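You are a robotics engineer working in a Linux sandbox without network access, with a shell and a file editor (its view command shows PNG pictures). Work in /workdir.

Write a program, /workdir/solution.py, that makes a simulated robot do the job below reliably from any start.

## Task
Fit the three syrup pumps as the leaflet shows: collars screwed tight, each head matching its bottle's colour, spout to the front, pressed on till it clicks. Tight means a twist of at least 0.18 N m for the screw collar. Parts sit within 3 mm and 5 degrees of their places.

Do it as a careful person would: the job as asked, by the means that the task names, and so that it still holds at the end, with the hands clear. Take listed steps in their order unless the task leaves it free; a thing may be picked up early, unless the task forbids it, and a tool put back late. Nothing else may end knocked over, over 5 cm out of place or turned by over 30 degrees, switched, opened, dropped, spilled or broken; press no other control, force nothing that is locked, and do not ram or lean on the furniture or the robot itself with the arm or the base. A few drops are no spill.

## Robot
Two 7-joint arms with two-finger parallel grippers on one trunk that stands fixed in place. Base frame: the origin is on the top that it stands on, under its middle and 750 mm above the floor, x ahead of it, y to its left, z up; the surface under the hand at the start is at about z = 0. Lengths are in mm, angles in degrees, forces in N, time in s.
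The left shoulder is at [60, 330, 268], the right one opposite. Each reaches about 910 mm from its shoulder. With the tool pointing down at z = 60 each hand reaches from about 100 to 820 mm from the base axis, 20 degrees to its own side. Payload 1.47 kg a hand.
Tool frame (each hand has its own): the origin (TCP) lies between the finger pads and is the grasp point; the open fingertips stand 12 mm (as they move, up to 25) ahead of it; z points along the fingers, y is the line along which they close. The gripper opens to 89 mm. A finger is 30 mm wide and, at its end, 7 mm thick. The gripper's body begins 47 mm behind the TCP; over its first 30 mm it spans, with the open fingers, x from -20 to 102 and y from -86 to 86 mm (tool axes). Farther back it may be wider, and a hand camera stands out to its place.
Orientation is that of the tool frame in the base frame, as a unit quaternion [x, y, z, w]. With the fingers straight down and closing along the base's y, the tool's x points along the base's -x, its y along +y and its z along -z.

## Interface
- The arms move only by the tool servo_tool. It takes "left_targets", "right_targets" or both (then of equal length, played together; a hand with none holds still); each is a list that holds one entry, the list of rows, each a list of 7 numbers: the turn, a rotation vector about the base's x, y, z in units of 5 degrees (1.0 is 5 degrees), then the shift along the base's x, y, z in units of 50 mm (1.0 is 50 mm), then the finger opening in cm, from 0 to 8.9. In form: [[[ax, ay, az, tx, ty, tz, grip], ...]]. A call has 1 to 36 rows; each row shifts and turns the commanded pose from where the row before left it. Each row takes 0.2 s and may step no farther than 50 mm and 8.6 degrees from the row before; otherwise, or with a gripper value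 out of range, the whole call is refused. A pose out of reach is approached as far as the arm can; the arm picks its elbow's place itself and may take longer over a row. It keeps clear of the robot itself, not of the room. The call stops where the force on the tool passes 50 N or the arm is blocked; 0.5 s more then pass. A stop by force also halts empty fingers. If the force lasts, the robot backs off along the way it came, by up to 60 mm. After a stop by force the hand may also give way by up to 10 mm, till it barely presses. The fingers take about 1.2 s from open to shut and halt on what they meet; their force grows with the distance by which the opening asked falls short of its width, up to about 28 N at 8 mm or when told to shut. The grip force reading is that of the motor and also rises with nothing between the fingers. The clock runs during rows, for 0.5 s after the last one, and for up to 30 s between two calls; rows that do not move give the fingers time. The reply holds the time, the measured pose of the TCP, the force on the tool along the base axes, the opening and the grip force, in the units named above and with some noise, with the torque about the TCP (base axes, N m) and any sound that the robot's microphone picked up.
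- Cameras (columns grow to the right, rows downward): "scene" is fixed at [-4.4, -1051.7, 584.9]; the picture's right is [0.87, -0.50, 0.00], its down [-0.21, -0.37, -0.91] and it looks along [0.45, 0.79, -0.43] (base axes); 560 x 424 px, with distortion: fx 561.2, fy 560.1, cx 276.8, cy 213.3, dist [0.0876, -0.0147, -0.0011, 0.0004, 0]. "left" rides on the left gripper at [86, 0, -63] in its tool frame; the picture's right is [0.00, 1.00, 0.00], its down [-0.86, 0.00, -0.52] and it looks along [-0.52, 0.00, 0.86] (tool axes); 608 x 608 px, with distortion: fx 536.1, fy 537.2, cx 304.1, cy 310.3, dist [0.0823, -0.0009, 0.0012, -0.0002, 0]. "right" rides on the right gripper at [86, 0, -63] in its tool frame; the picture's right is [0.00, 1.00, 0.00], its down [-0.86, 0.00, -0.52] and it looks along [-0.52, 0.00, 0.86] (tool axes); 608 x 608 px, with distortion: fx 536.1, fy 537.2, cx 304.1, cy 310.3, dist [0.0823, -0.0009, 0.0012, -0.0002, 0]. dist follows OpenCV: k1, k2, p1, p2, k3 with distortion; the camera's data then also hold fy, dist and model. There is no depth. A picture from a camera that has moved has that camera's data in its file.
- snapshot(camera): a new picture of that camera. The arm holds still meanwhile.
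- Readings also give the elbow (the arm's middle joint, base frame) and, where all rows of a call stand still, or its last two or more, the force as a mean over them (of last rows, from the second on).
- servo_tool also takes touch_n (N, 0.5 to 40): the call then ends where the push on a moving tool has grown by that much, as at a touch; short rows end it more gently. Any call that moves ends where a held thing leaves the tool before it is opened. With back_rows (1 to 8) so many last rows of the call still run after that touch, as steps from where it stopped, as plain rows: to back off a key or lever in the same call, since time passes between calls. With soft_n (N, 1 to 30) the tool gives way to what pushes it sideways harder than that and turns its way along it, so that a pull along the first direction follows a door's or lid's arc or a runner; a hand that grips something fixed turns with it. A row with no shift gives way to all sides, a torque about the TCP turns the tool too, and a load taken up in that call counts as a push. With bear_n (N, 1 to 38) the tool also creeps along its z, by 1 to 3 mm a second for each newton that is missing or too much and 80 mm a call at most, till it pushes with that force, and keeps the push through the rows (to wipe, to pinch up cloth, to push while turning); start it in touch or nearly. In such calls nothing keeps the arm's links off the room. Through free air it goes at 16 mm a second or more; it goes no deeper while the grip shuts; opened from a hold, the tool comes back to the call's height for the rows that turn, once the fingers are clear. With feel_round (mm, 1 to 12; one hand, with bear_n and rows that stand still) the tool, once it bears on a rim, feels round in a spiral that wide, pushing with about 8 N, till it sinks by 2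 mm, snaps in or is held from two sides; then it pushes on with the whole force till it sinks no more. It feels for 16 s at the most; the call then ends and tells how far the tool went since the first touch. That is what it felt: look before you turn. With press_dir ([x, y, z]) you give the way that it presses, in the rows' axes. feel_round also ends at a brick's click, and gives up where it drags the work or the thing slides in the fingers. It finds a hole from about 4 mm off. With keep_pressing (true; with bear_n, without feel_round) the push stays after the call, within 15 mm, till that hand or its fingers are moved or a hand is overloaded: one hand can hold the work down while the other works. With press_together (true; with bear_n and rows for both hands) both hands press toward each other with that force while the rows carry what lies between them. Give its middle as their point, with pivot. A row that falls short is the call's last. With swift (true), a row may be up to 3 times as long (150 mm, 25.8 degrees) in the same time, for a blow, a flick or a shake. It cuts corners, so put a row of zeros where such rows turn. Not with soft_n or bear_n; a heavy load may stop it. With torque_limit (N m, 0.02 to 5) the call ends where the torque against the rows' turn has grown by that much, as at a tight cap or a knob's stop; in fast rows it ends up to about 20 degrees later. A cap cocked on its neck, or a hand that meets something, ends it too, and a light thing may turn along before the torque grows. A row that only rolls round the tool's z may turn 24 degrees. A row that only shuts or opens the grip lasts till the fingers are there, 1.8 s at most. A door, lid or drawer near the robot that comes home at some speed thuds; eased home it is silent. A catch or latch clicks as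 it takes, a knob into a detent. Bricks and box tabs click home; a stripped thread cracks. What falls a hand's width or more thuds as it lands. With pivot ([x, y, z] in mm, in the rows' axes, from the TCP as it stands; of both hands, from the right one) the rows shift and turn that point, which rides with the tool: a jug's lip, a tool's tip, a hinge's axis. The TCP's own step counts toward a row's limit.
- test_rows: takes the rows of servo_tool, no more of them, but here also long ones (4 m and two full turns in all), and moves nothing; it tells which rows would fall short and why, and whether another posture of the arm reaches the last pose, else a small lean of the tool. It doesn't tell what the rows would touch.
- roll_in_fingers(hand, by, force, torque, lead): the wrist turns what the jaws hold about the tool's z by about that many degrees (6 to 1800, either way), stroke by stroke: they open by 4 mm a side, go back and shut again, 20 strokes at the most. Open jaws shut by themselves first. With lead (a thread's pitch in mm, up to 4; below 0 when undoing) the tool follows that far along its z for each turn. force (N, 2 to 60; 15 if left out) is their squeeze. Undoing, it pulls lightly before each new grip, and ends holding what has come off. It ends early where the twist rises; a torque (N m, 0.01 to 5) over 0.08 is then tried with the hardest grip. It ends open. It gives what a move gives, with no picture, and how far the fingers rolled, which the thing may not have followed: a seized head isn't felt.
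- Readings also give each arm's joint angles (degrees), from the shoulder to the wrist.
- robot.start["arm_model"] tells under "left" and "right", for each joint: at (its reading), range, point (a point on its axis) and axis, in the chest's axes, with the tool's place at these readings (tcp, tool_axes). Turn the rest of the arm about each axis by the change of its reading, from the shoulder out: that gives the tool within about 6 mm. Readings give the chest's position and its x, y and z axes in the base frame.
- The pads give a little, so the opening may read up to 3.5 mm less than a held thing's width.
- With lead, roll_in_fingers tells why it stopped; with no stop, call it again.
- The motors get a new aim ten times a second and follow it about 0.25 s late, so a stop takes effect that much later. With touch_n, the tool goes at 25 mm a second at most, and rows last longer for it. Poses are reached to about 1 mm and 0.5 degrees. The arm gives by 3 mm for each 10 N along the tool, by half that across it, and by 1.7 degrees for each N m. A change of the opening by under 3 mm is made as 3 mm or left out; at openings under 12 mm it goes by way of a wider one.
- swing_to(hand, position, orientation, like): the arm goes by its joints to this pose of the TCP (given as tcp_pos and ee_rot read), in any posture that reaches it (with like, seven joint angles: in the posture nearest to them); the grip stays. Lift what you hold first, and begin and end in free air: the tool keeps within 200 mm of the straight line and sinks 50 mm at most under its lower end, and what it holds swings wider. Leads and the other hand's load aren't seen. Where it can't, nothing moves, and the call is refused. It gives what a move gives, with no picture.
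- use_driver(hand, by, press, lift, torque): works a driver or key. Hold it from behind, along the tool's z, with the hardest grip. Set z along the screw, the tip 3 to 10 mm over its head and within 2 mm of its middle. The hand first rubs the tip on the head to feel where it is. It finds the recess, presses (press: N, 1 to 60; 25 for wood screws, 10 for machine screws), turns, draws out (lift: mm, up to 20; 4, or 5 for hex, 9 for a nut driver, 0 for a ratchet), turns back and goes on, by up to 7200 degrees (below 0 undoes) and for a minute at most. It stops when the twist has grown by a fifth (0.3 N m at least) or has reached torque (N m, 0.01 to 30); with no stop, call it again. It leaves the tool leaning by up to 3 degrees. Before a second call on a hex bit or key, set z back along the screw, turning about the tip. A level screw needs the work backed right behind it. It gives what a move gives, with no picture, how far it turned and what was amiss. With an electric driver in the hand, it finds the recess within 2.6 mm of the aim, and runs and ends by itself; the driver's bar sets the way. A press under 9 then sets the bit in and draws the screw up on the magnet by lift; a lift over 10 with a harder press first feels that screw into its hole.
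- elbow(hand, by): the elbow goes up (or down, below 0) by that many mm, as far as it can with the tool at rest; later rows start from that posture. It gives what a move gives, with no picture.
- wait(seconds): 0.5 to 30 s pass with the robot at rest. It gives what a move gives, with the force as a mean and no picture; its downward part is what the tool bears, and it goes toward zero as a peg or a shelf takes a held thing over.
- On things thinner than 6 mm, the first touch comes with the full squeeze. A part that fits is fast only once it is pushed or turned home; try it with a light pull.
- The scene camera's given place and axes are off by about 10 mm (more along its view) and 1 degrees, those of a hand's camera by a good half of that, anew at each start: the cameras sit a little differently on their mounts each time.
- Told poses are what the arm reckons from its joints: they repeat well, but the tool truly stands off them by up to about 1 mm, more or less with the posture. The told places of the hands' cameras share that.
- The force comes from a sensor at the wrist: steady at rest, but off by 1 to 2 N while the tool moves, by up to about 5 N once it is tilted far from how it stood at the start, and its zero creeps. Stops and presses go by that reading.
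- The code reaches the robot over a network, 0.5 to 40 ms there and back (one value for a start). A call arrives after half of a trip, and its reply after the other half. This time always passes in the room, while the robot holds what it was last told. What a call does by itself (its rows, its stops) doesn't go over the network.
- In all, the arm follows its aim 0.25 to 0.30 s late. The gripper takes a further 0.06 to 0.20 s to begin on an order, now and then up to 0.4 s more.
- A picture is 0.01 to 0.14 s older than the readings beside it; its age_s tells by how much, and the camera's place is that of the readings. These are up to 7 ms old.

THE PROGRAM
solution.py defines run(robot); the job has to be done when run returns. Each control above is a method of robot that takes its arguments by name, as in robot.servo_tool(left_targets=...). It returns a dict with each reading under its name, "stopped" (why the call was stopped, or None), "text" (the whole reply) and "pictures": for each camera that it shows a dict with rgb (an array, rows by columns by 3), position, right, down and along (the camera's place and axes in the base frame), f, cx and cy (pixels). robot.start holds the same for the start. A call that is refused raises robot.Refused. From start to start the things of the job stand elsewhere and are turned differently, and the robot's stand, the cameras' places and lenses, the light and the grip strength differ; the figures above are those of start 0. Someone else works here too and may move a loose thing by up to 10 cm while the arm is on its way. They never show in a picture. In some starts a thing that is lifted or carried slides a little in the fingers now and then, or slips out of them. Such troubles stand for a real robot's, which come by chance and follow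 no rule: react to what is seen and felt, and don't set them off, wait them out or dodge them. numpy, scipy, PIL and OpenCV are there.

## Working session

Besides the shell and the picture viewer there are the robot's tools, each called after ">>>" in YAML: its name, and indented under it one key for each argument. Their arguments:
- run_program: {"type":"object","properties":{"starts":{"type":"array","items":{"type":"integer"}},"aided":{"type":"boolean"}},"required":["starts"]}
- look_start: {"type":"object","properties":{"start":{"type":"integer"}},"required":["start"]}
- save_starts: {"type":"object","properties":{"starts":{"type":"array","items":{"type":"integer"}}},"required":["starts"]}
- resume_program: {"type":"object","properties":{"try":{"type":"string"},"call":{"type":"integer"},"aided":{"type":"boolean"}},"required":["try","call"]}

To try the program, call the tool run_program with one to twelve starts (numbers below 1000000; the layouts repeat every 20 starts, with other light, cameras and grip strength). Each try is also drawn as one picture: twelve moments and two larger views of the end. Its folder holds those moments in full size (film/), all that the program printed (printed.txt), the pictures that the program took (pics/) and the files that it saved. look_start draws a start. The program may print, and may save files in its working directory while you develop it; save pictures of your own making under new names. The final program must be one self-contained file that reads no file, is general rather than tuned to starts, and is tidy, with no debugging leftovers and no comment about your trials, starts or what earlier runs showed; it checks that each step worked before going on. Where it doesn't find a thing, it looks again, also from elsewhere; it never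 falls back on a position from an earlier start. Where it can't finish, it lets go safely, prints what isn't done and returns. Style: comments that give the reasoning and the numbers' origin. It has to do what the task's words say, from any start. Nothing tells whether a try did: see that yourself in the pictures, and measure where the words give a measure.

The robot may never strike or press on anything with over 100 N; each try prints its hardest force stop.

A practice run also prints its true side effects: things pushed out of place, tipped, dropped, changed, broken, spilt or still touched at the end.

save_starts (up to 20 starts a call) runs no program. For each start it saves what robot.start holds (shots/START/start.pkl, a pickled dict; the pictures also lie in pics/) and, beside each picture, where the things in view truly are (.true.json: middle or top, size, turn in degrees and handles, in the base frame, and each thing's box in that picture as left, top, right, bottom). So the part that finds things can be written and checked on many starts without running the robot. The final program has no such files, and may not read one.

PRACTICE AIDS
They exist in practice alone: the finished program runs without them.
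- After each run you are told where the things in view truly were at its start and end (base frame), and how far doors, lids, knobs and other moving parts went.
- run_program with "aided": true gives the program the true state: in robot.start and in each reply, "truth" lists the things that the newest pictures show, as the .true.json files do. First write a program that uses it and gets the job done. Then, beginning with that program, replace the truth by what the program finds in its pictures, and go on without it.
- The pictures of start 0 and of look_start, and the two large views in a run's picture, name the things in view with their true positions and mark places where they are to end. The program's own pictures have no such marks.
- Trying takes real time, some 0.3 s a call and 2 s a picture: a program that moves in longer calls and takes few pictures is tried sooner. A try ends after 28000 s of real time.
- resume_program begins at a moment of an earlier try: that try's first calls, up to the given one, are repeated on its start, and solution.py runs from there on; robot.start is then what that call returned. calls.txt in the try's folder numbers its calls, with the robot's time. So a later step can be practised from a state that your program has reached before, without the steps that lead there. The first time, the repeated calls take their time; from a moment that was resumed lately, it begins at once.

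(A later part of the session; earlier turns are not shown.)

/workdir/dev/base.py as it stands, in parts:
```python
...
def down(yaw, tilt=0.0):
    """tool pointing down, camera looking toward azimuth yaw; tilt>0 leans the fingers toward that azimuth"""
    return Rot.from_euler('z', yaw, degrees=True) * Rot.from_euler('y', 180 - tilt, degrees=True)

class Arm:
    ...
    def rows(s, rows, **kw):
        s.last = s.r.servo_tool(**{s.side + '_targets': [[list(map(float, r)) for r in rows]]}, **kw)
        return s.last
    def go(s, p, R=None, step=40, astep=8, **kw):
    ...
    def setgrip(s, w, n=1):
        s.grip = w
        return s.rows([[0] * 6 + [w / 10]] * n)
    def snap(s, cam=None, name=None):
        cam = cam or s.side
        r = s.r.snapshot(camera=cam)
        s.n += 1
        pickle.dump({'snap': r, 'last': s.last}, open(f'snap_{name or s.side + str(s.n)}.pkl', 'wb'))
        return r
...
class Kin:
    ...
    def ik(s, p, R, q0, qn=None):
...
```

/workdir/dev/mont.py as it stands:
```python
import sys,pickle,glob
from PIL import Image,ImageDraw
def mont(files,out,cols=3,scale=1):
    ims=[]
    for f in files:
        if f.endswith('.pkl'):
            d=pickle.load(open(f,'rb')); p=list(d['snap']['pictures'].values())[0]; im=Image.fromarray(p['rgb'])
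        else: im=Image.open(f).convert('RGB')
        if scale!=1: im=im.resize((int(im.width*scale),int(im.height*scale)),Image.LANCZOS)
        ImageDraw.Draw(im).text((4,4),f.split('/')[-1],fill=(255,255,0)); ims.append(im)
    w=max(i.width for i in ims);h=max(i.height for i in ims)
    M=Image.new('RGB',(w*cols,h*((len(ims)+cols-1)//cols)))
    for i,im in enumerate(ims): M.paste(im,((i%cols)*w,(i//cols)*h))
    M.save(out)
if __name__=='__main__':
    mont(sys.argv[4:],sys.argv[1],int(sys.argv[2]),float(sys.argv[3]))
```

```bash
cd /workdir; cat > dev/vis.py <<'EOF'
import pickle, json, glob
import numpy as np, cv2
from scipy.spatial.transform import Rotation as Rot
from scipy.optimize import least_squares
from scipy.ndimage import map_coordinates

def unit(v): return v / np.linalg.norm(v, axis=-1, keepdims=True)

class View:
    def __init__(s, pic, mount):
        s.rgb = pic['rgb']; s.mount = mount
        s.img = cv2.GaussianBlur(s.rgb.astype(np.float32), (0, 0), 0.7)
        s.C0 = np.array(pic['position'], float)
        s.R0 = Rot.from_matrix(np.array([pic['right'], pic['down'], pic['along']]).T).as_matrix()
        s.f = np.array([pic['f'], pic['fy']]); s.c = np.array([pic['cx'], pic['cy']]); s.d = np.array(pic['dist'], float)
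    def pose(s, m=None):
        m = s.mount if m is None else m
        return s.C0 + s.R0 @ m[:3], s.R0 @ Rot.from_rotvec(np.radians(m[3:6])).as_matrix()
    def project(s, X, m=None):
        C, R = s.pose(m)
        Y = (X - C) @ R
        z = np.maximum(Y[..., 2], 1.0)
        x, y = Y[..., 0] / z, Y[..., 1] / z
        k1, k2, p1, p2, k3 = s.d
        r2 = np.minimum(x * x + y * y, 4); k = 1 + r2 * (k1 + r2 * (k2 + r2 * k3))
        return np.stack([x * k + 2 * p1 * x * y + p2 * (r2 + 2 * x * x), y * k + p1 * (r2 + 2 * y * y) + 2 * p2 * x * y], -1) * s.f + s.c
    def ray(s, uv):
        K = np.array([[s.f[0], 0, s.c[0]], [0, s.f[1], s.c[1]], [0, 0, 1]])
        x = cv2.undistortPoints(np.array(uv, float).reshape(-1, 1, 2), K, s.d).reshape(-1, 2)
        return unit(np.c_[x, np.ones(len(x))]) @ s.pose()[1].T
    def hit(s, uv, z):
        C = s.pose()[0]; d = s.ray(uv)
        return C + d * ((z - C[2]) / d[:, 2])[:, None]
    def sample(s, uv):
        sh = uv.shape[:-1]
        return np.stack([map_coordinates(s.img[..., c], [uv[..., 1].ravel(), uv[..., 0].ravel()], order=1, mode='nearest') for c in range(3)], -1).reshape(*sh, 3)

def load_snap(f, mount):
    d = pickle.load(open(f, 'rb')); return View(list(d['snap']['pictures'].values())[0], mount)
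def load_png(f, mount):
    from PIL import Image
    p = json.load(open(f[:-4] + '.json')); p['rgb'] = np.array(Image.open(f).convert('RGB')); return View(p, mount)
def draw(v, curves, box=None, zoom=4, gain=1.0):
    if box is None:
        a = np.vstack([c for c, _ in curves]); lo = a.min(0) - 10; hi = a.max(0) + 10; c = (lo + hi) / 2; h = (hi - lo).max() / 2
        zoom = 600 / (2 * h); box = (c[0] - h, c[1] - h, c[0] + h, c[1] + h)
    M = np.array([[zoom, 0, -box[0] * zoom], [0, zoom, -box[1] * zoom]])
    im = cv2.warpAffine(np.clip(v.rgb * gain, 0, 255).astype(np.uint8), M, (int(round((box[2] - box[0]) * zoom)), int(round((box[3] - box[1]) * zoom))), flags=cv2.INTER_CUBIC)
    for c, col in curves:
        for p in (c - box[:2]) * zoom: cv2.circle(im, (int(p[0] * 16), int(p[1] * 16)), 16, col, -1, cv2.LINE_AA, 4)
    return im
def save(ims, f, cols=3):
    h = max(i.shape[0] for i in ims); w = max(i.shape[1] for i in ims)
    M = np.zeros((h * ((len(ims) + cols - 1) // cols), w * cols, 3), np.uint8)
    for k, i in enumerate(ims): M[k // cols * h:k // cols * h + i.shape[0], k % cols * w:k % cols * w + i.shape[1]] = i
    cv2.imwrite(f, M[..., ::-1])
def ring(c, r, n=72):
    a = np.arange(n) * 2 * np.pi / n
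    return np.array(c) + r * np.c_[np.cos(a), np.sin(a), 0 * a]
EOF
cat > dev/t1.py <<'EOF'
from vis import *
np.set_printoptions(precision=2,suppress=True,linewidth=200)
m=np.zeros(6)
names='over1 over2 over3 head1 head2 col1 col2 neck1 neck2 neck3 pump1 pump2 pump3'.split()
V={n:load_snap(f'../runs/004_start0/snap_{n}.pkl',m) for n in names}
u=np.array([np.cos(np.radians(-100)),np.sin(np.radians(-100)),0])
P={'c0':([246,-70,28],8.75),'c1':([247,-150,28],8.75),'c2':([261,-277,28],8.75),
 'ng':(np.array([373,-121,143])+93*u,12.3),'ny':([373,-121,143],12.3),'nr':(np.array([373,-121,143])-93*u,12.3)}
def fitring(v,c,r,reach,sign=1):
    c=np.array(c,float)
    # brute-force the image shift first
    X=ring(c,r); uv=v.project(X); cen=v.project(c); n=unit(uv-cen)
    if uv.min()<5 or uv.max()>603 or np.any((uv[:,1]>440)&(np.abs(uv[:,0]-325)>215)): return None
    g=np.arange(-reach,reach+1); S=np.stack(np.meshgrid(g,g),-1).reshape(-1,1,2)
    sc=(sign*(v.sample(uv+S+1.5*n)-v.sample(uv+S-1.5*n)).sum(-1)).clip(-40,40).mean(1)
    c=v.hit(cen+S[sc.argmax(),0],c[2])[0]
    for it in range(4):
        X=ring(c,r); uv=v.project(X); t=np.roll(uv,-1,0)-np.roll(uv,1,0); n=unit(np.c_[t[:,1],-t[:,0]]); n*=np.sign(((uv-uv.mean(0))*n).sum(1))[:,None]
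        s=np.arange(-3,3.01,.25); pr=v.sample(uv[:,None]+s[None,:,None]*n[:,None]).sum(-1)
        g=sign*np.gradient(pr,axis=1); g=cv2.GaussianBlur(g,(7,1),1.5); k=g[:,1:-1].argmax(1)+1; i=np.arange(len(k))
        off=s[k]+.25*np.clip((g[i,k-1]-g[i,k+1])/(2*(g[i,k-1]-2*g[i,k]+g[i,k+1])-1e-9),-1,1); E=uv+off[:,None]*n
        f=lambda x:((v.project(ring([x[0],x[1],c[2]],x[2]))-E)*n).sum(1)
        r_=least_squares(f,[c[0],c[1],r],loss='cauchy',f_scale=.3); c[:2]=r_.x[:2]; r=r_.x[2]
    return v.project(c),r,np.median(np.abs(r_.fun)),E
obs=[]
for rep in range(2):
  obs=[]
  for n,v in V.items():
    for k,(c,r) in P.items():
        if n in('pump2','pump3','neck3') : continue
        o=fitring(v,c,r,25 if rep==0 else 4)
        if o is None or o[2]>.2: continue
        obs.append((n,k,o[0])); 
        if rep: print(n,k,o[0],round(o[1],2),round(o[2],2))
  keys=list(P)
  def f(x):
    r=[V[n].project(x[6+3*keys.index(k):][:3],x[:6])-uv for n,k,uv in obs]
    return np.r_[np.concatenate(r)/.4,x[:3]/5,x[3:6]/.6,(x[6:]-x0[6:])/np.tile([5,5,1],6)]
  if rep==0: x0=np.r_[m,np.concatenate([P[k][0] for k in keys])]
  r=least_squares(f,x0,loss='soft_l1'); m[:]=r.x[:6]; print(m,r.x[6:].reshape(-1,3)); print(np.sqrt(np.diag(np.linalg.inv(r.jac.T@r.jac)))[:6])
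  for i,k in enumerate(keys): P[k]=(r.x[6+3*i:][:3],P[k][1])
for (n,k,uv),e in zip(obs,r.fun[:2*len(obs)].reshape(-1,2)*.4): print(n,k,e)
print(np.linalg.norm(P['ng'][0]-P['ny'][0]),np.linalg.norm(P['nr'][0]-P['ny'][0]))
np.save('m004.npy',m)
EOF
cd dev; python3 t1.py
```

```text
[-6.15 -0.61  4.68 -0.16  0.6   0.33] [[ 246.14  -69.8    27.96]
 [ 246.55 -149.88   27.94]
 [ 261.26 -276.8    27.8 ]
 [ 356.49 -214.68  142.79]
 [ 373.52 -121.43  143.1 ]
 [ 390.76  -28.    143.21]]
[0.74 0.51 0.67 0.04 0.04 0.07]
over1 c0 [388.81 227.25] 8.49 0.1
over1 c1 [306.28 227.98] 8.35 0.11
over1 c2 [175.14 242.57] 8.43 0.12
over1 ng [223.52 362.09] 12.25 0.2
over1 ny [343.96 383.53] 12.21 0.19
over1 nr [464.67 405.85] 12.14 0.19
over2 c0 [308.71 224.34] 8.57 0.1
over2 c1 [225.73 225.18] 8.44 0.13
over2 c2 [ 92.08 240.73] 8.41 0.09
over2 ng [123.36 361.14] 12.16 0.18
over2 nr [366.41 402.34] 12.14 0.12
over3 c0 [488.6  226.41] 8.51 0.15
over3 c1 [405.26 227.4 ] 8.5 0.1
over3 c2 [274.47 243.28] 8.43 0.12
over3 ng [349.79 361.67] 12.12 0.17
over3 ny [470.24 383.27] 12.13 0.13
col1 c2 [314.11 319.17] 8.59 0.09
col2 c2 [311.76 325.12] 8.58 0.06
neck1 ng [311.38 308.89] 12.11 0.08
neck1 ny [559.8  348.17] 12.13 0.1
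neck2 c0 [572.49  85.02] 8.58 0.12
neck2 c1 [423.78  90.16] 8.62 0.11
neck2 ng [312.64 309.38] 12.06 0.08
[-6.19 -0.48  4.91 -0.15  0.61  0.32] [[ 246.16  -69.86   27.77]
 [ 246.59 -149.93   27.77]
 [ 261.34 -276.84   27.79]
 [ 356.56 -214.71  142.81]
 [ 373.33 -121.33  143.5 ]
 [ 390.73  -28.05  143.18]]
[0.73 0.5  0.63 0.04 0.04 0.07]
over1 c0 [-0.12  0.18]
over1 c1 [-0.17 -0.04]
over1 c2 [-0.18  0.32]
over1 ng [ 0.11 -0.12]
over1 ny [ 0.19 -0.1 ]
over1 nr [-0.11  0.19]
over2 c0 [-0.02 -0.15]
over2 c1 [-0.06 -0.17]
over2 c2 [-0.07 -0.05]
over2 ng [-0.29 -0.01]
over2 nr [ 0.1 -0.2]
over3 c0 [ 0.05 -0.03]
over3 c1 [0.06 0.12]
over3 c2 [0.1  0.14]
over3 ng [0.17 0.08]
over3 ny [ 0.68 -0.16]
col1 c2 [ 0.16 -0.07]
col2 c2 [-0.12  0.01]
neck1 ng [-0.56 -0.06]
neck1 ny [-0.31  0.07]
neck2 c0 [0.04 0.01]
neck2 c1 [0.1  0.05]
neck2 ng [0.54 0.07]
94.87504753652931 94.8915966205349
```

```bash
cd /workdir/dev; cat > t2.py <<'EOF'
from vis import *
m=np.load('m004.npy')
def side(n,c,z0,z1,w=20,s=10):
    v=load_snap(f'../runs/004_start0/snap_{n}.pkl',m); C=v.pose()[0]; d=np.array([*c,0])-C; d[2]=0; t=unit(np.cross(d,[0,0,1]))
    a,z=np.meshgrid(np.arange(-w,w,1/s),np.arange(z1,z0,-1/s)); X=np.array([*c,0])+a[...,None]*t+z[...,None]*[0,0,1]
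    uv=v.project(X).astype(np.float32); im=cv2.remap(v.rgb,uv[...,0],uv[...,1],cv2.INTER_CUBIC); im=np.clip(im*1.5,0,255).astype(np.uint8)
    for k in range(int(z0),int(z1)):
        y=int((z1-k)*s); cv2.line(im,(0,y),(30 if k%5==0 else 10,y),(255,255,0),1)
        if k%5==0: cv2.putText(im,str(k),(32,y+4),0,.4,(255,255,0))
        if k%5==0:
            for x in range(-w,w,5): cv2.circle(im,(int((x+w)*s),y),1,(255,0,0),-1)
    return im
save([side('pump3',[271,80],58,176),side('pump3',[341,80.4],58,176),side('pump2',[271,80],58,176),side('neck3',[356.5,-214.7],105,160,w=24)],'m.png',4)
EOF
python3 t2.py
```

```text
(no output)
```

View /workdir/dev/m.png

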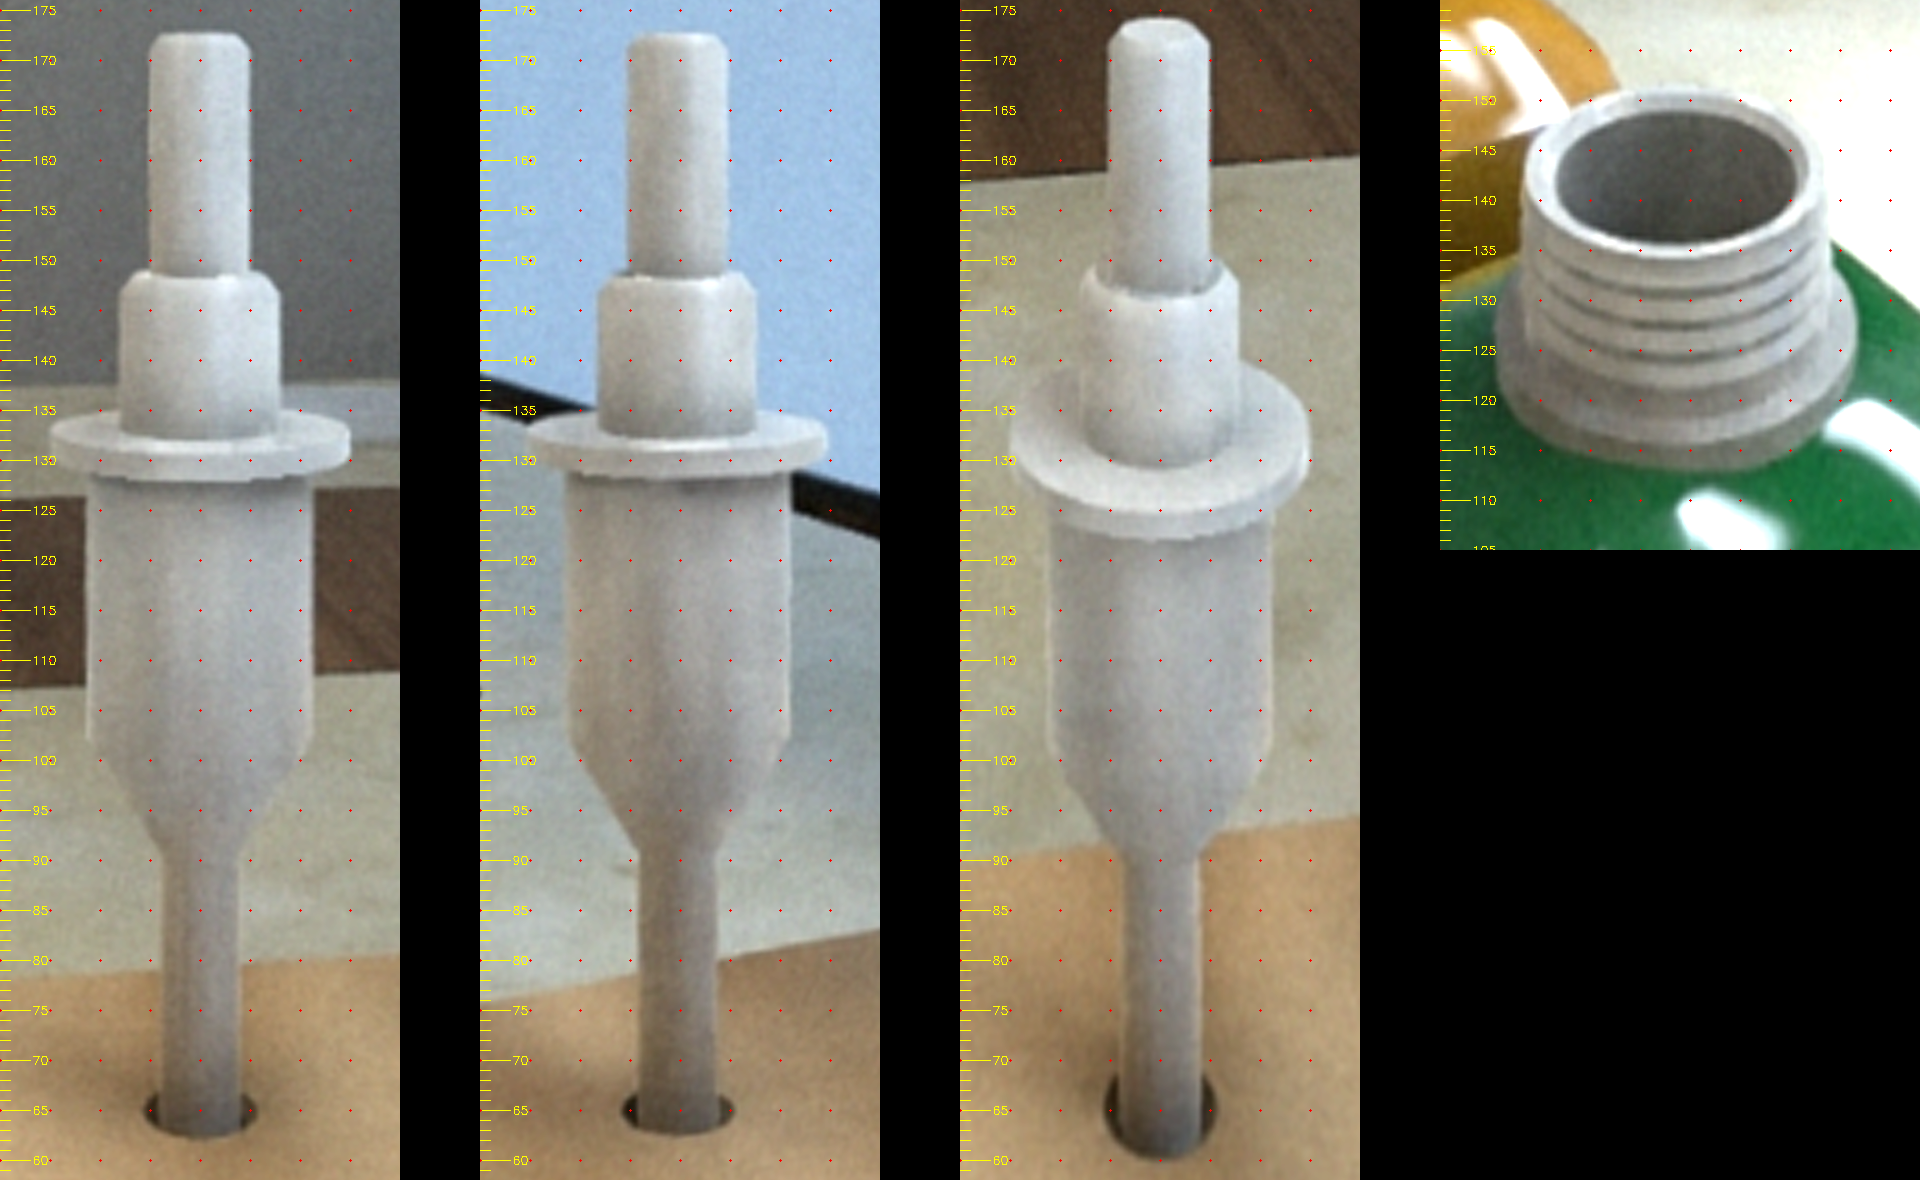

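```bash
cd /workdir; cat >> dev/base.py <<'EOF'

np.set_printoptions(precision=2, suppress=True, linewidth=200)
def tip(w): return 12 + np.sqrt(55**2 - (w / 2 - 8.94)**2) - 42.04
def pr(a, tag):
    r = a.last; s = a.side
    extra = {k: v for k, v in r.items() if not k.startswith(('left', 'right', 'chest')) and k not in ('text', 'clock', 'stopped', 'truth', 'pictures')}
    print(f'{tag:10s}', r['clock'], a.p, 'lean', np.degrees(a.R.apply([0, 0, 1])[:2]), 'F', r[s + '_contact_force'], 'M', r[s + '_moment'], 'w', r[s + '_gripper_width'], r[s + '_grip_force'], r['stopped'], extra or '')
def exact(a, p, R, n=4):
    for i in range(n):
        a.go(p, R); a.rows([[0] * 6 + [a.grip / 10]])
        if np.linalg.norm(a.p - p) < 0.35 and np.degrees((a.R * R.inv()).magnitude()) < 0.25: break
    return i + 1
def home(robot, A, p, yaw):
    K = Kin(robot.start, A.side)
    q, e = K.ik(np.array(p), down(yaw), [0, -20, 0, 90, 0, 90, 0])
    A.last = robot.swing_to(hand=A.side, position=list(map(float, p)), orientation=list(map(float, down(yaw).as_quat())), like=list(map(float, q)))
EOF
cat dev/base.py > solution.py; cat >> solution.py <<'EOF'

def run(robot):
    L, A = Arm(robot, 'left'), Arm(robot, 'right')
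    L.go([300, 400, 400]); A.last = L.last
    home(robot, A, [330, -100, 330], 180)
    R = down(180)
    def dz(d, step, **kw):
        n = int(np.ceil(abs(d) / step)); return A.rows([[0, 0, 0, 0, 0, d / n / 50, A.grip / 10]] * n, **kw)
    B = np.array([380., -100.])
    # pump
    A.grip = 40
    A.go([335, 130, 300], R); print(exact(A, [335, 130, 230], R)); pr(A, 'hover'); A.snap(name='p_hover')
    print(exact(A, [335, 130, 160], R)); pr(A, 'down'); A.snap(name='p_down')
    A.setgrip(0); pr(A, 'grip'); A.snap(name='p_grip')
    A.go([335, 130, 320], R, step=20); pr(A, 'lift'); A.snap(name='p_lift')
    print(exact(A, [*B, 310], R)); pr(A, 'over'); A.snap(name='p_over')
    print(exact(A, [*B, 220], R)); pr(A, 'in'); A.snap(name='p_in')
    dz(-52, 2, touch_n=4); pr(A, 'touch'); print(A.last['text'])
    A.setgrip(40); pr(A, 'open'); A.go([*B, 260], R); A.snap(name='p_done')
    # collar
    A.grip = 56
    A.go([240, -100, 260], R); exact(A, [240, -100, 100], down(90)); R = down(90); A.snap(name='c_hover')
    print(exact(A, [240, -100, 36], R)); pr(A, 'down'); A.snap(name='c_down')
    A.setgrip(0); pr(A, 'grip'); A.snap(name='c_grip')
    A.go([240, -100, 260], R, step=20); pr(A, 'lift')
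    R = down(180)
    print(exact(A, [*B, 250], R)); pr(A, 'over'); A.snap(name='c_over')
    print(exact(A, [*B, 200], R)); pr(A, 'in'); A.snap(name='c_in')
    dz(-50, 2, touch_n=4); pr(A, 'touch')
    for i in range(3):
        A.last = robot.roll_in_fingers(hand='right', by=720, force=20, torque=0.25, lead=3); pr(A, 'roll'); print(A.last['text'][-500:]); A.snap(name='c_roll%d' % i); A.snap('scene', name='s_roll%d' % i)
EOF
```

```text
(no output)
```

>>> run_program:
  starts: [8]
  aided: true

```text
start 8: the program ran to its end; ended at 194 s after 97 calls; force stops 0; side effects: none; picture: runs/007_start8/film.png
truly, at the start (base frame, mm): syrup rack middle [380.0, -100.0, 76.0], turned -90.0 degrees; syrup pump middle [265.0, 130.0, 92.0], turned -90.0 degrees; syrup pump middle [335.0, 130.0, 92.0], turned -90.0 degrees; syrup pump middle [405.0, 130.0, 92.0], turned -90.0 degrees; screw collar middle [240.0, -20.0, 18.0], turned -90.0 degrees; pump head middle [315.0, -331.0, 21.0], turned -70.0 degrees; screw collar middle [240.0, -100.0, 18.0], turned -90.0 degrees; pump head middle [226.0, -314.0, 21.0], turned -125.0 degrees; screw collar middle [259.0, -182.0, 18.0], turned 175.0 degrees; pump head middle [412.0, -336.0, 21.0], turned 146.0 degrees; pump holder middle [335.0, 130.0, 36.0], turned -90.0 degrees; short blue board middle [315.0, -100.0, 4.0], turned -90.0 degrees; leaflet middle [585.0, -420.0, 133.0], turned -90.0 degrees
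truly, at the end (base frame, mm): syrup rack middle [380.0, -100.0, 76.0], turned -90.0 degrees; syrup pump middle [265.0, 130.0, 92.0], turned -90.0 degrees; syrup pump middle [380.0, -100.0, 105.0], turned -90.0 degrees; syrup pump middle [405.0, 130.0, 92.0], turned -90.0 degrees; screw collar middle [240.0, -20.0, 18.0], turned -90.0 degrees; pump head middle [315.0, -332.0, 21.0], turned -70.0 degrees; screw collar middle [380.0, -100.0, 140.0], turned -6.0 degrees; pump head middle [226.0, -314.0, 21.0], turned -125.0 degrees; screw collar middle [259.0, -182.0, 18.0], turned 175.0 degrees; pump head middle [412.0, -336.0, 21.0], turned 146.0 degrees; short blue board middle [315.0, -100.0, 4.0], turned -90.0 degrees; pump holder middle [335.0, 130.0, 36.0], turned -90.0 degrees; leaflet middle [585.0, -420.0, 133.0], turned -90.0 degrees
      90.2 [ 379.9 -100.2  167.1] lean [0.11 0.46] F [0.0, 0.4, 0.1] M [-0.05, -0.02, 0.01] w 38.9 27.3 stopped in row 18 (right hand): the force on the tool changed by as much as was asked; the commanded pose now lies on the row's line, as far along as the tool got {'stopped in row 18 (right hand)': "the force on the tool changed by as much as was asked; the commanded pose now lies on the row's line, as far along as the tool got"}
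roll       142.8 [ 379.3 -100.3  161.5] lean [0.34 0.46] F [-0.2, 0.3, -0.3] M [-0.04, -0.03, -0.01] w 58.1 0.0 None {'fingers rolled': 720.0, 'strokes': 6}
t_elbow: [-97.8, 412.9, 506.1]
right_tcp_pos: [379.3, -100.3, 161.5]
right_ee_rot: [1.0, 0.0, 0.003, -0.004]
right_contact_force: [-0.2, 0.3, -0.3]
right_mean force: [-0.16, 0.31, -0.2]
right_moment: [-0.04, -0.03, -0.01]
right_gripper_width: 58.1
right_grip_force: 0.0
right_joint angles: [19.9, -10.3, 15.4, 139.4, 3.8, 50.0, 32.7]
right_elbow: [53.1, -318.0, 565.1]
chest position: [0.1, -0.0, 268.0]
chest axes: [[1.0, 0.0, 0.0], [0.0, 1.0, 0.0], [0.0, 0.0, 1.0]]
fingers rolled: 720.0
strokes: 6
roll       181.3 [ 381.1 -100.7  159. ] lean [0.34 0.64] F [0.0, 0.2, -0.4] M [-0.03, -0.01, -0.01] w 58.1 0.1 the twist at the wrist rose to the torque asked for {'fingers rolled': 371.0, 'strokes': 5}
.0]
right_ee_rot: [0.987, -0.16, 0.002, -0.006]
right_contact_force: [0.0, 0.2, -0.4]
right_mean force: [0.17, 0.13, -0.36]
right_moment: [-0.03, -0.01, -0.01]
right_gripper_width: 58.1
right_grip_force: 0.1
right_joint angles: [-3.5, -12.0, 38.1, 139.3, 10.1, 50.1, 45.9]
right_elbow: [40.9, -295.9, 562.9]
chest position: [0.1, -0.0, 268.0]
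chest axes: [[1.0, 0.0, 0.0], [0.0, 1.0, 0.0], [0.0, 0.0, 1.0]]
fingers rolled: 371.0
strokes: 5
stopped: the twist at the wrist rose to the torque asked for
roll       194.3 [ 381.3 -100.7  159. ] lean [0.17 0.32] F [-0.2, -0.1, -0.1] M [0.0, -0.04, -0.01] w 57.1 0.2 the twist at the wrist rose to the torque asked for {'fingers rolled': 1.0, 'strokes': 2}
9.0]
right_ee_rot: [0.985, -0.173, 0.001, -0.003]
right_contact_force: [-0.2, -0.1, -0.1]
right_mean force: [-0.09, 0.01, -0.09]
right_moment: [0.0, -0.04, -0.01]
right_gripper_width: 57.1
right_grip_force: 0.2
right_joint angles: [-3.4, -11.8, 38.0, 139.1, 9.6, 50.3, 47.8]
right_elbow: [41.9, -297.0, 562.9]
chest position: [0.1, -0.0, 268.0]
chest axes: [[1.0, 0.0, 0.0], [0.0, 1.0, 0.0], [0.0, 0.0, 1.0]]
fingers rolled: 1.0
strokes: 2
stopped: the twist at the wrist rose to the torque asked for
```

```bash
cd /workdir; D=$(ls -d runs/* | tail -1); cat $D/printed.txt | grep -v '^left\|^chest' | cut -c1-600 | head -60; python3 dev/mont.py dev/m.png 4 0.8 $D/snap_{p_hover,p_down,p_grip,p_over,p_in,p_done,c_hover,c_grip,c_over,c_in,c_roll0,c_roll2}.pkl
```

```text
4
hover      16.1 [334.2 129.6 229.5] lean [ 0.34 -0.23] F [0.2, 0.1, -0.1] M [-0.02, 0.02, -0.01] w 40.3 0.0 None 
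4
down       22.7 [334.7 129.8 160.3] lean [-0.    0.11] F [0.0, 0.0, -0.4] M [0.01, -0.01, -0.01] w 40.3 0.1 None 
grip       24.1 [334.7 129.9 160.3] lean [0.   0.11] F [0.2, -0.1, -0.3] M [0.03, 0.02, 0.0] w 15.8 28.0 None 
lift       26.4 [334.3 129.3 321. ] lean [-0.    0.23] F [0.2, 0.0, -0.4] M [-0.01, 0.03, 0.0] w 15.8 27.4 None 
4
over       33.8 [ 379.5 -100.6  309.6] lean [ 0.23 -0.34] F [0.2, 0.1, -0.1] M [-0.01, 0.02, 0.0] w 15.8 27.6 None 
4
in         40.6 [ 379.8 -100.2  219.6] lean [0.   0.11] F [-0.1, -0.1, 0.0] M [0.02, -0.03, -0.01] w 15.8 28.0 None 
touch      46.4 [379.9 -99.7 173.3] lean [0.   0.11] F [-0.2, 0.1, 0.5] M [-0.03, -0.02, 0.0] w 15.8 27.9 stopped in row 26 (right hand): the force on the tool changed by as much as was asked; the commanded pose now lies on the row's line, as far along as the tool got {'stopped in row 26 (right hand)': "the force on the tool changed by as much as was asked; the commanded pose now lies on the row's line, as far along as the tool got"}
clock: 46.4
right_tcp_pos: [379.9, -99.7, 173.3]
right_ee_rot: [1.0, -0.004, 0.0, -0.001]
right_contact_force: [-0.2, 0.1, 0.5]
right_moment: [-0.03, -0.02, 0.0]
right_gripper_width: 15.8
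right_grip_force: 27.9
right_joint angles: [34.2, -10.5, 1.5, 137.7, 0.4, 52.7, 35.8]
right_elbow: [58.0, -330.1, 565.8]
right joints allow a turn about the tool's z of: [140.0, -210.0]
stopped in row 26 (right hand): the force on the tool changed by as much as was asked; the commanded pose now lies on the row's line, as far along as the tool got
open       47.8 [379.9 -99.7 173.2] lean [0.   0.11] F [0.0, 0.2, 0.0] M [-0.03, -0.01, 0.0] w 39.6 0.1 None 
4
down       65.6 [ 240.1 -100.    36.3] lean [-0.32 -0.16] F [-0.5, 0.2, -0.2] M [-0.03, -0.08, -0.01] w 55.4 0.1 None 
grip       67.7 [ 240.1 -100.    36.3] lean [-0.32 -0.16] F [-0.4, 0.0, 0.0] M [0.0, -0.06, -0.01] w 38.9 27.6 None 
lift       70.7 [ 239.6 -100.5  259.7] lean [-0.16  0.  ] F [-0.3, 0.1, -0.1] M [-0.01, -0.05, -0.01] w 38.9 27.5 None 
4
over       79.4 [ 379.6 -100.2  249.6] lean [0.34 0.11] F [-0.2, 0.0, -0.2] M [0.0, -0.04, -0.01] w 38.9 27.0 None 
4
in         86.0 [ 379.9 -100.1  200.1] lean [0.11 0.46] F [-0.1, 0.3, -0.2] M [-0.04, -0.01, 0.0] w 38.9 26.8 None 
touch      90.2 [ 379.9 -100.2  167.1] lean [0.11 0.46] F [0.0, 0.4, 0.1] M [-0.05, -0.02, 0.01] w 38.9 27.3 stopped in row 18 (right hand): the force on the tool changed by as much as was asked; the commanded pose now lies on the row's line, as far along as the tool got {'stopped in row 18 (right hand)': "the force on the tool changed by as much as was asked; the commanded pose now lies on the row's line, as far along as the tool got"}
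roll       142.8 [ 379.3 -100.3  161.5] lean [0.34 0.46] F [-0.2, 0.3, -0.3] M [-0.04, -0.03, -0.01] w 58.1 0.0 None {'fingers rolled': 720.0, 'strokes': 6}
t_elbow: [-97.8, 412.9, 506.1]
right_tcp_pos: [379.3, -100.3, 161.5]
right_ee_rot: [1.0, 0.0, 0.003, -0.004]
right_contact_force: [-0.2, 0.3, -0.3]
right_mean force: [-0.16, 0.31, -0.2]
right_moment: [-0.04, -0.03, -0.01]
right_gripper_width: 58.1
right_grip_force: 0.0
right_joint angles: [19.9, -10.3, 15.4, 139.4, 3.8, 50.0, 32.7]
right_elbow: [53.1, -318.0, 565.1]
fingers rolled: 720.0
strokes: 6
roll       181.3 [ 381.1 -100.7  159. ] lean [0.34 0.64] F [0.0, 0.2, -0.4] M [-0.03, -0.01, -0.01] w 58.1 0.1 the twist at the wrist rose to the torque asked for {'fingers rolled': 371.0, 'strokes': 5}
.0]
right_ee_rot: [0.987, -0.16, 0.002, -0.006]
right_contact_force: [0.0, 0.2, -0.4]
right_mean force: [0.17, 0.13, -0.36]
right_moment: [-0.03, -0.01, -0.01]
right_gripper_width: 58.1
right_grip_force: 0.1
right_joint angles: [-3.5, -12.0, 38.1, 139.3, 10.1, 50.1, 45.9]
right_elbow: [40.9, -295.9, 562.9]
fingers rolled: 371.0
strokes: 5
stopped: the twist at the wrist rose to the torque asked for
roll       194.3 [ 381.3 -100.7  159. ] lean [0.17 0.32] F [-0.2, -0.1, -0.1] M [0.0, -0.04, -0.01] w 57.1 0.2 the twist at the wrist rose to the torque asked for {'fingers rolled': 1.0, 'strokes': 2}
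9.0]
```

View /workdir/dev/m.png

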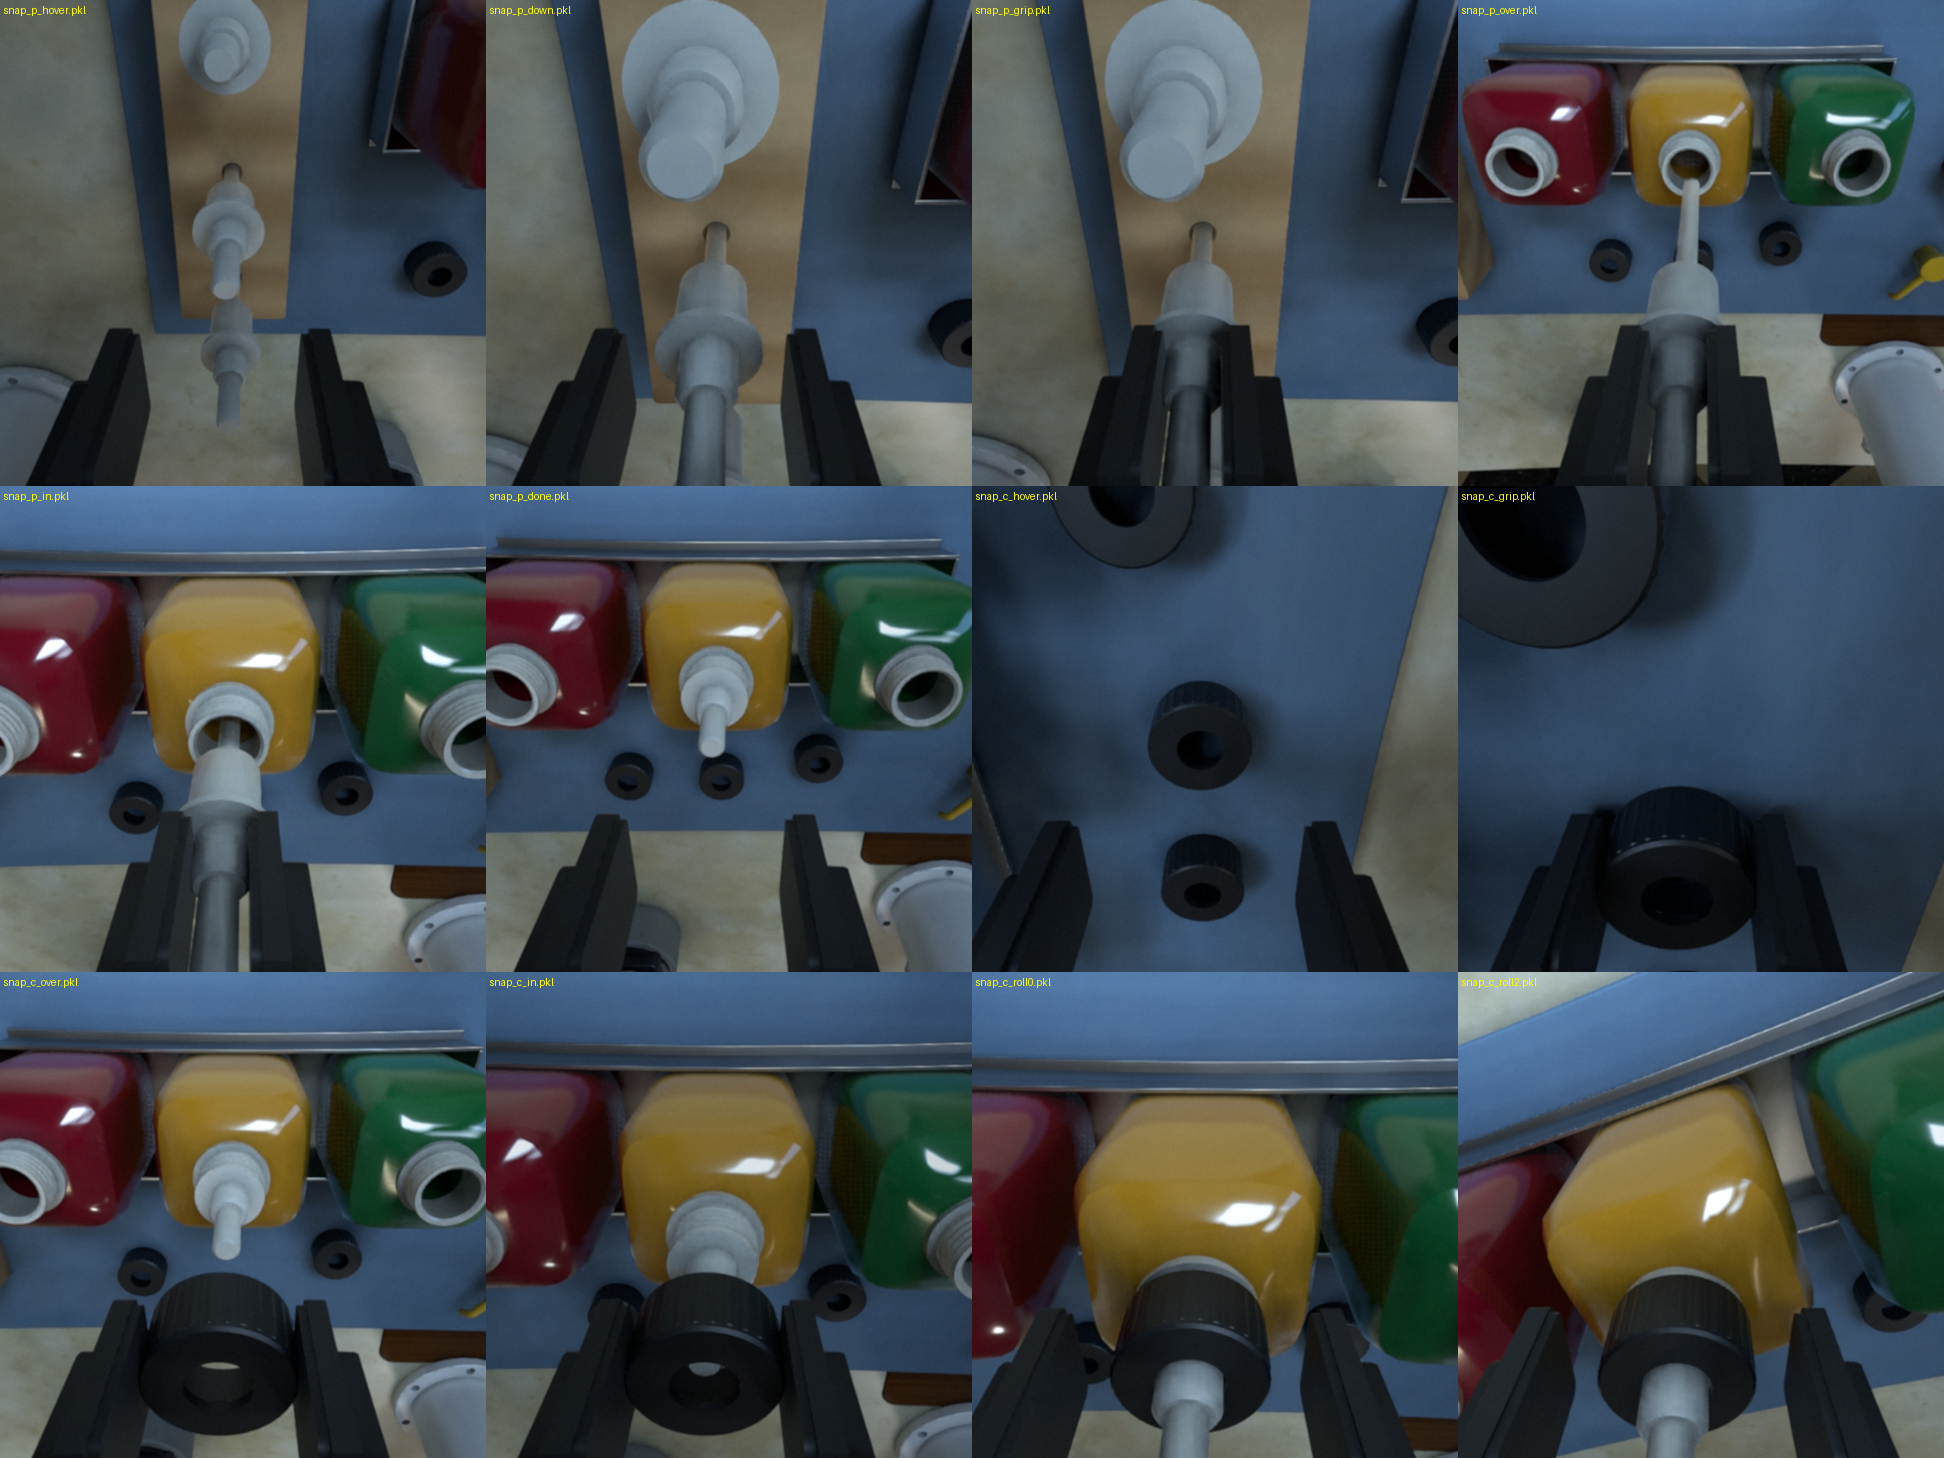

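```bash
cd /workdir; cat dev/base.py > solution.py; cat >> solution.py <<'EOF'

def run(robot):
    L, A = Arm(robot, 'left'), Arm(robot, 'right')
    A.last = robot.wait(seconds=0.5)
    def dz(d, step, **kw):
        n = int(np.ceil(abs(d) / step)); return A.rows([[0, 0, 0, 0, 0, d / n / 50, A.grip / 10]] * n, **kw)
    B = np.array([380., -100.])
    A.go([*B, 159], down(180)); A.setgrip(0); pr(A, 'grip')
    for i in range(5):
        A.rows([[0, 0, -0.08, 0, 0, 0, 0]] + [[0] * 7] * 3); pr(A, 'tw'); print(np.degrees((A.R * down(180).inv()).as_rotvec()))
        if abs(A.last['right_moment'][2]) > 0.25: break
    A.setgrip(60); A.go([*B, 260], down(180)); A.snap(name='c_done')
    # yellow head: spout along yaw - 90
    s = np.radians(-125 - 90); H = np.array([226, -314]) - 19 * np.array([np.cos(s), np.sin(s)])
    R = down(145); A.grip = 44
    A.go([*H, 260], R); pr(A, 'above'); exact(A, [*H, 110], R, 1); pr(A, 'hover'); A.snap(name='h_hover')
    exact(A, [*H, 43], R, 2); pr(A, 'down'); A.snap(name='h_down'); print(A.last['right_joint angles'])
    A.setgrip(0); pr(A, 'grip'); A.snap(name='h_grip')
    A.go([*H, 280], R, step=20); pr(A, 'lift')
    R = down(180)
    A.go([*B, 280], R)
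    for z in (260, 240, 228):
        for i in range(2):
            A.go([*B, z], R); pr(A, 'go'); A.rows([[0] * 7] * 2); pr(A, 'still')
        A.snap(name='h_over%d' % z)
    dz(-30, 1, touch_n=4); pr(A, 'touch')
    for i in range(14):
        A.rows([[0, 0, 0, 0, 0, -1.5 / 50, 0]] + [[0] * 7] * 2); pr(A, 'push')
        if A.last['right_contact_force'][2] > 42 or A.last['stopped']: break
    A.snap(name='h_push')
    dz(8, 2); pr(A, 'back')
    A.setgrip(60); A.go([*B, 280], R); A.snap(name='h_done')
EOF
```

```text
(no output)
```

>>> resume_program:
  try: "007_start8"
  call: 95
  aided: true

```text
start 8: the program ran to its end; ended at 258 s after 59 calls; force stops 0; side effects: none; picture: runs/008_start8/film.png
truly, at the start (base frame, mm): syrup rack middle [380.0, -100.0, 76.0], turned -90.0 degrees; syrup pump middle [265.0, 130.0, 92.0], turned -90.0 degrees; syrup pump middle [335.0, 130.0, 92.0], turned -90.0 degrees; syrup pump middle [405.0, 130.0, 92.0], turned -90.0 degrees; screw collar middle [240.0, -20.0, 18.0], turned -90.0 degrees; pump head middle [315.0, -331.0, 21.0], turned -70.0 degrees; screw collar middle [240.0, -100.0, 18.0], turned -90.0 degrees; pump head middle [226.0, -314.0, 21.0], turned -125.0 degrees; screw collar middle [259.0, -182.0, 18.0], turned 175.0 degrees; pump head middle [412.0, -336.0, 21.0], turned 146.0 degrees; pump holder middle [335.0, 130.0, 36.0], turned -90.0 degrees; short blue board middle [315.0, -100.0, 4.0], turned -90.0 degrees; leaflet middle [585.0, -420.0, 133.0], turned -90.0 degrees
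truly, at the end (base frame, mm): syrup rack middle [380.0, -100.0, 76.0], turned -90.0 degrees; syrup pump middle [265.0, 130.0, 92.0], turned -90.0 degrees; syrup pump middle [381.0, -99.0, 105.0], turned -90.0 degrees; syrup pump middle [405.0, 130.0, 92.0], turned -90.0 degrees; screw collar middle [240.0, -20.0, 18.0], turned -90.0 degrees; pump head middle [315.0, -331.0, 21.0], turned -70.0 degrees; screw collar middle [380.0, -100.0, 140.0], turned -7.0 degrees; pump head middle [362.0, -100.0, 190.0], turned -89.0 degrees; screw collar middle [259.0, -182.0, 18.0], turned 175.0 degrees; pump head middle [413.0, -336.0, 21.0], turned 146.0 degrees; short blue board middle [315.0, -100.0, 4.0], turned -90.0 degrees; pump holder middle [335.0, 130.0, 36.0], turned -90.0 degrees; leaflet middle [585.0, -420.0, 133.0], turned -90.0 degrees
9 228.2] lean [-0.34  0.  ] F [0.1, -0.1, 0.0] M [0.01, 0.01, 0.0] w 27.7 27.5 None 
go         232.9 [379.8 -99.9 228.1] lean [ 0.11 -0.23] F [0.2, 0.0, 0.1] M [-0.01, 0.02, 0.0] w 27.7 28.0 None 
still      233.9 [379.8 -99.9 228.1] lean [ 0.11 -0.23] F [0.0, 0.0, 0.1] M [0.0, -0.01, 0.0] w 27.7 28.1 None 
touch      237.3 [380.4 -99.7 217. ] lean [ 0.23 -0.23] F [0.1, 0.2, -0.1] M [-0.03, -0.05, 0.0] w 27.7 28.3 stopped in row 14 (right hand): the force on the tool changed by as much as was asked; the commanded pose now lies on the row's line, as far along as the tool got {'stopped in row 14 (right hand)': "the force on the tool changed by as much as was asked; the commanded pose now lies on the row's line, as far along as the tool got"}
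push       238.5 [380.5 -99.7 217. ] lean [ 0.11 -0.23] F [-0.9, -0.7, 2.2] M [-0.04, -0.04, -0.01] w 27.7 28.5 None 
push       239.7 [380.6 -99.6 216.5] lean [ 0.11 -0.23] F [-1.7, -1.7, 5.5] M [-0.1, 0.02, -0.01] w 27.7 28.4 None 
push       240.9 [380.7 -99.4 215.7] lean [ 0.11 -0.23] F [-2.3, -2.3, 7.7] M [-0.13, 0.05, 0.0] w 27.7 27.7 None 
push       242.1 [380.8 -99.3 215.5] lean [ 0.11 -0.46] F [-2.8, -2.8, 8.8] M [-0.13, 0.07, 0.0] w 27.7 28.1 None 
push       243.3 [380.4 -99.6 213.6] lean [ 0.11 -0.34] F [-2.5, -2.9, 9.1] M [-0.1, 0.09, 0.0] w 27.7 28.1 None 
push       244.5 [380.5 -99.6 213.3] lean [-0.   -0.34] F [-3.1, -3.7, 11.0] M [-0.11, 0.15, -0.01] w 27.7 27.9 None 
push       245.7 [380.4 -99.6 213.1] lean [ 0.23 -0.23] F [-2.7, -2.7, 12.8] M [-0.09, 0.12, 0.0] w 27.7 27.9 None 
push       246.9 [380.7 -99.3 212.3] lean [ 0.11 -0.23] F [-3.5, -3.6, 15.5] M [-0.15, 0.18, -0.01] w 27.7 28.2 None 
push       248.1 [380.9 -99.2 211.9] lean [ 0.11 -0.23] F [-4.3, -4.8, 18.9] M [-0.18, 0.22, -0.02] w 27.7 27.7 None 
push       249.3 [381.5 -99.3 211.6] lean [ 0.23 -0.23] F [-4.2, -5.2, 20.9] M [-0.2, 0.19, -0.01] w 27.7 28.0 None 
push       250.5 [381.7 -99.2 211.1] lean [ 0.23 -0.34] F [-4.4, -7.1, 23.4] M [-0.29, 0.18, 0.0] w 27.7 28.3 None 
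push       251.7 [381.7 -98.9 211. ] lean [ 0.34 -0.34] F [-5.4, -8.5, 26.0] M [-0.27, 0.19, 0.0] w 28.1 27.7 None 
push       252.9 [381.8 -98.9 210.9] lean [ 0.34 -0.12] F [-4.8, -7.1, 27.6] M [-0.25, 0.17, 0.0] w 28.1 27.8 None 
push       254.1 [382.3 -98.9 209.8] lean [ 0.34 -0.12] F [-5.4, -7.4, 28.4] M [-0.26, 0.11, -0.01] w 28.1 28.2 None 
back       255.6 [382.3 -98.9 209.8] lean [ 0.46 -0.  ] F [0.5, -0.9, 11.6] M [-0.08, -0.01, -0.01] w 28.1 27.6 None
```

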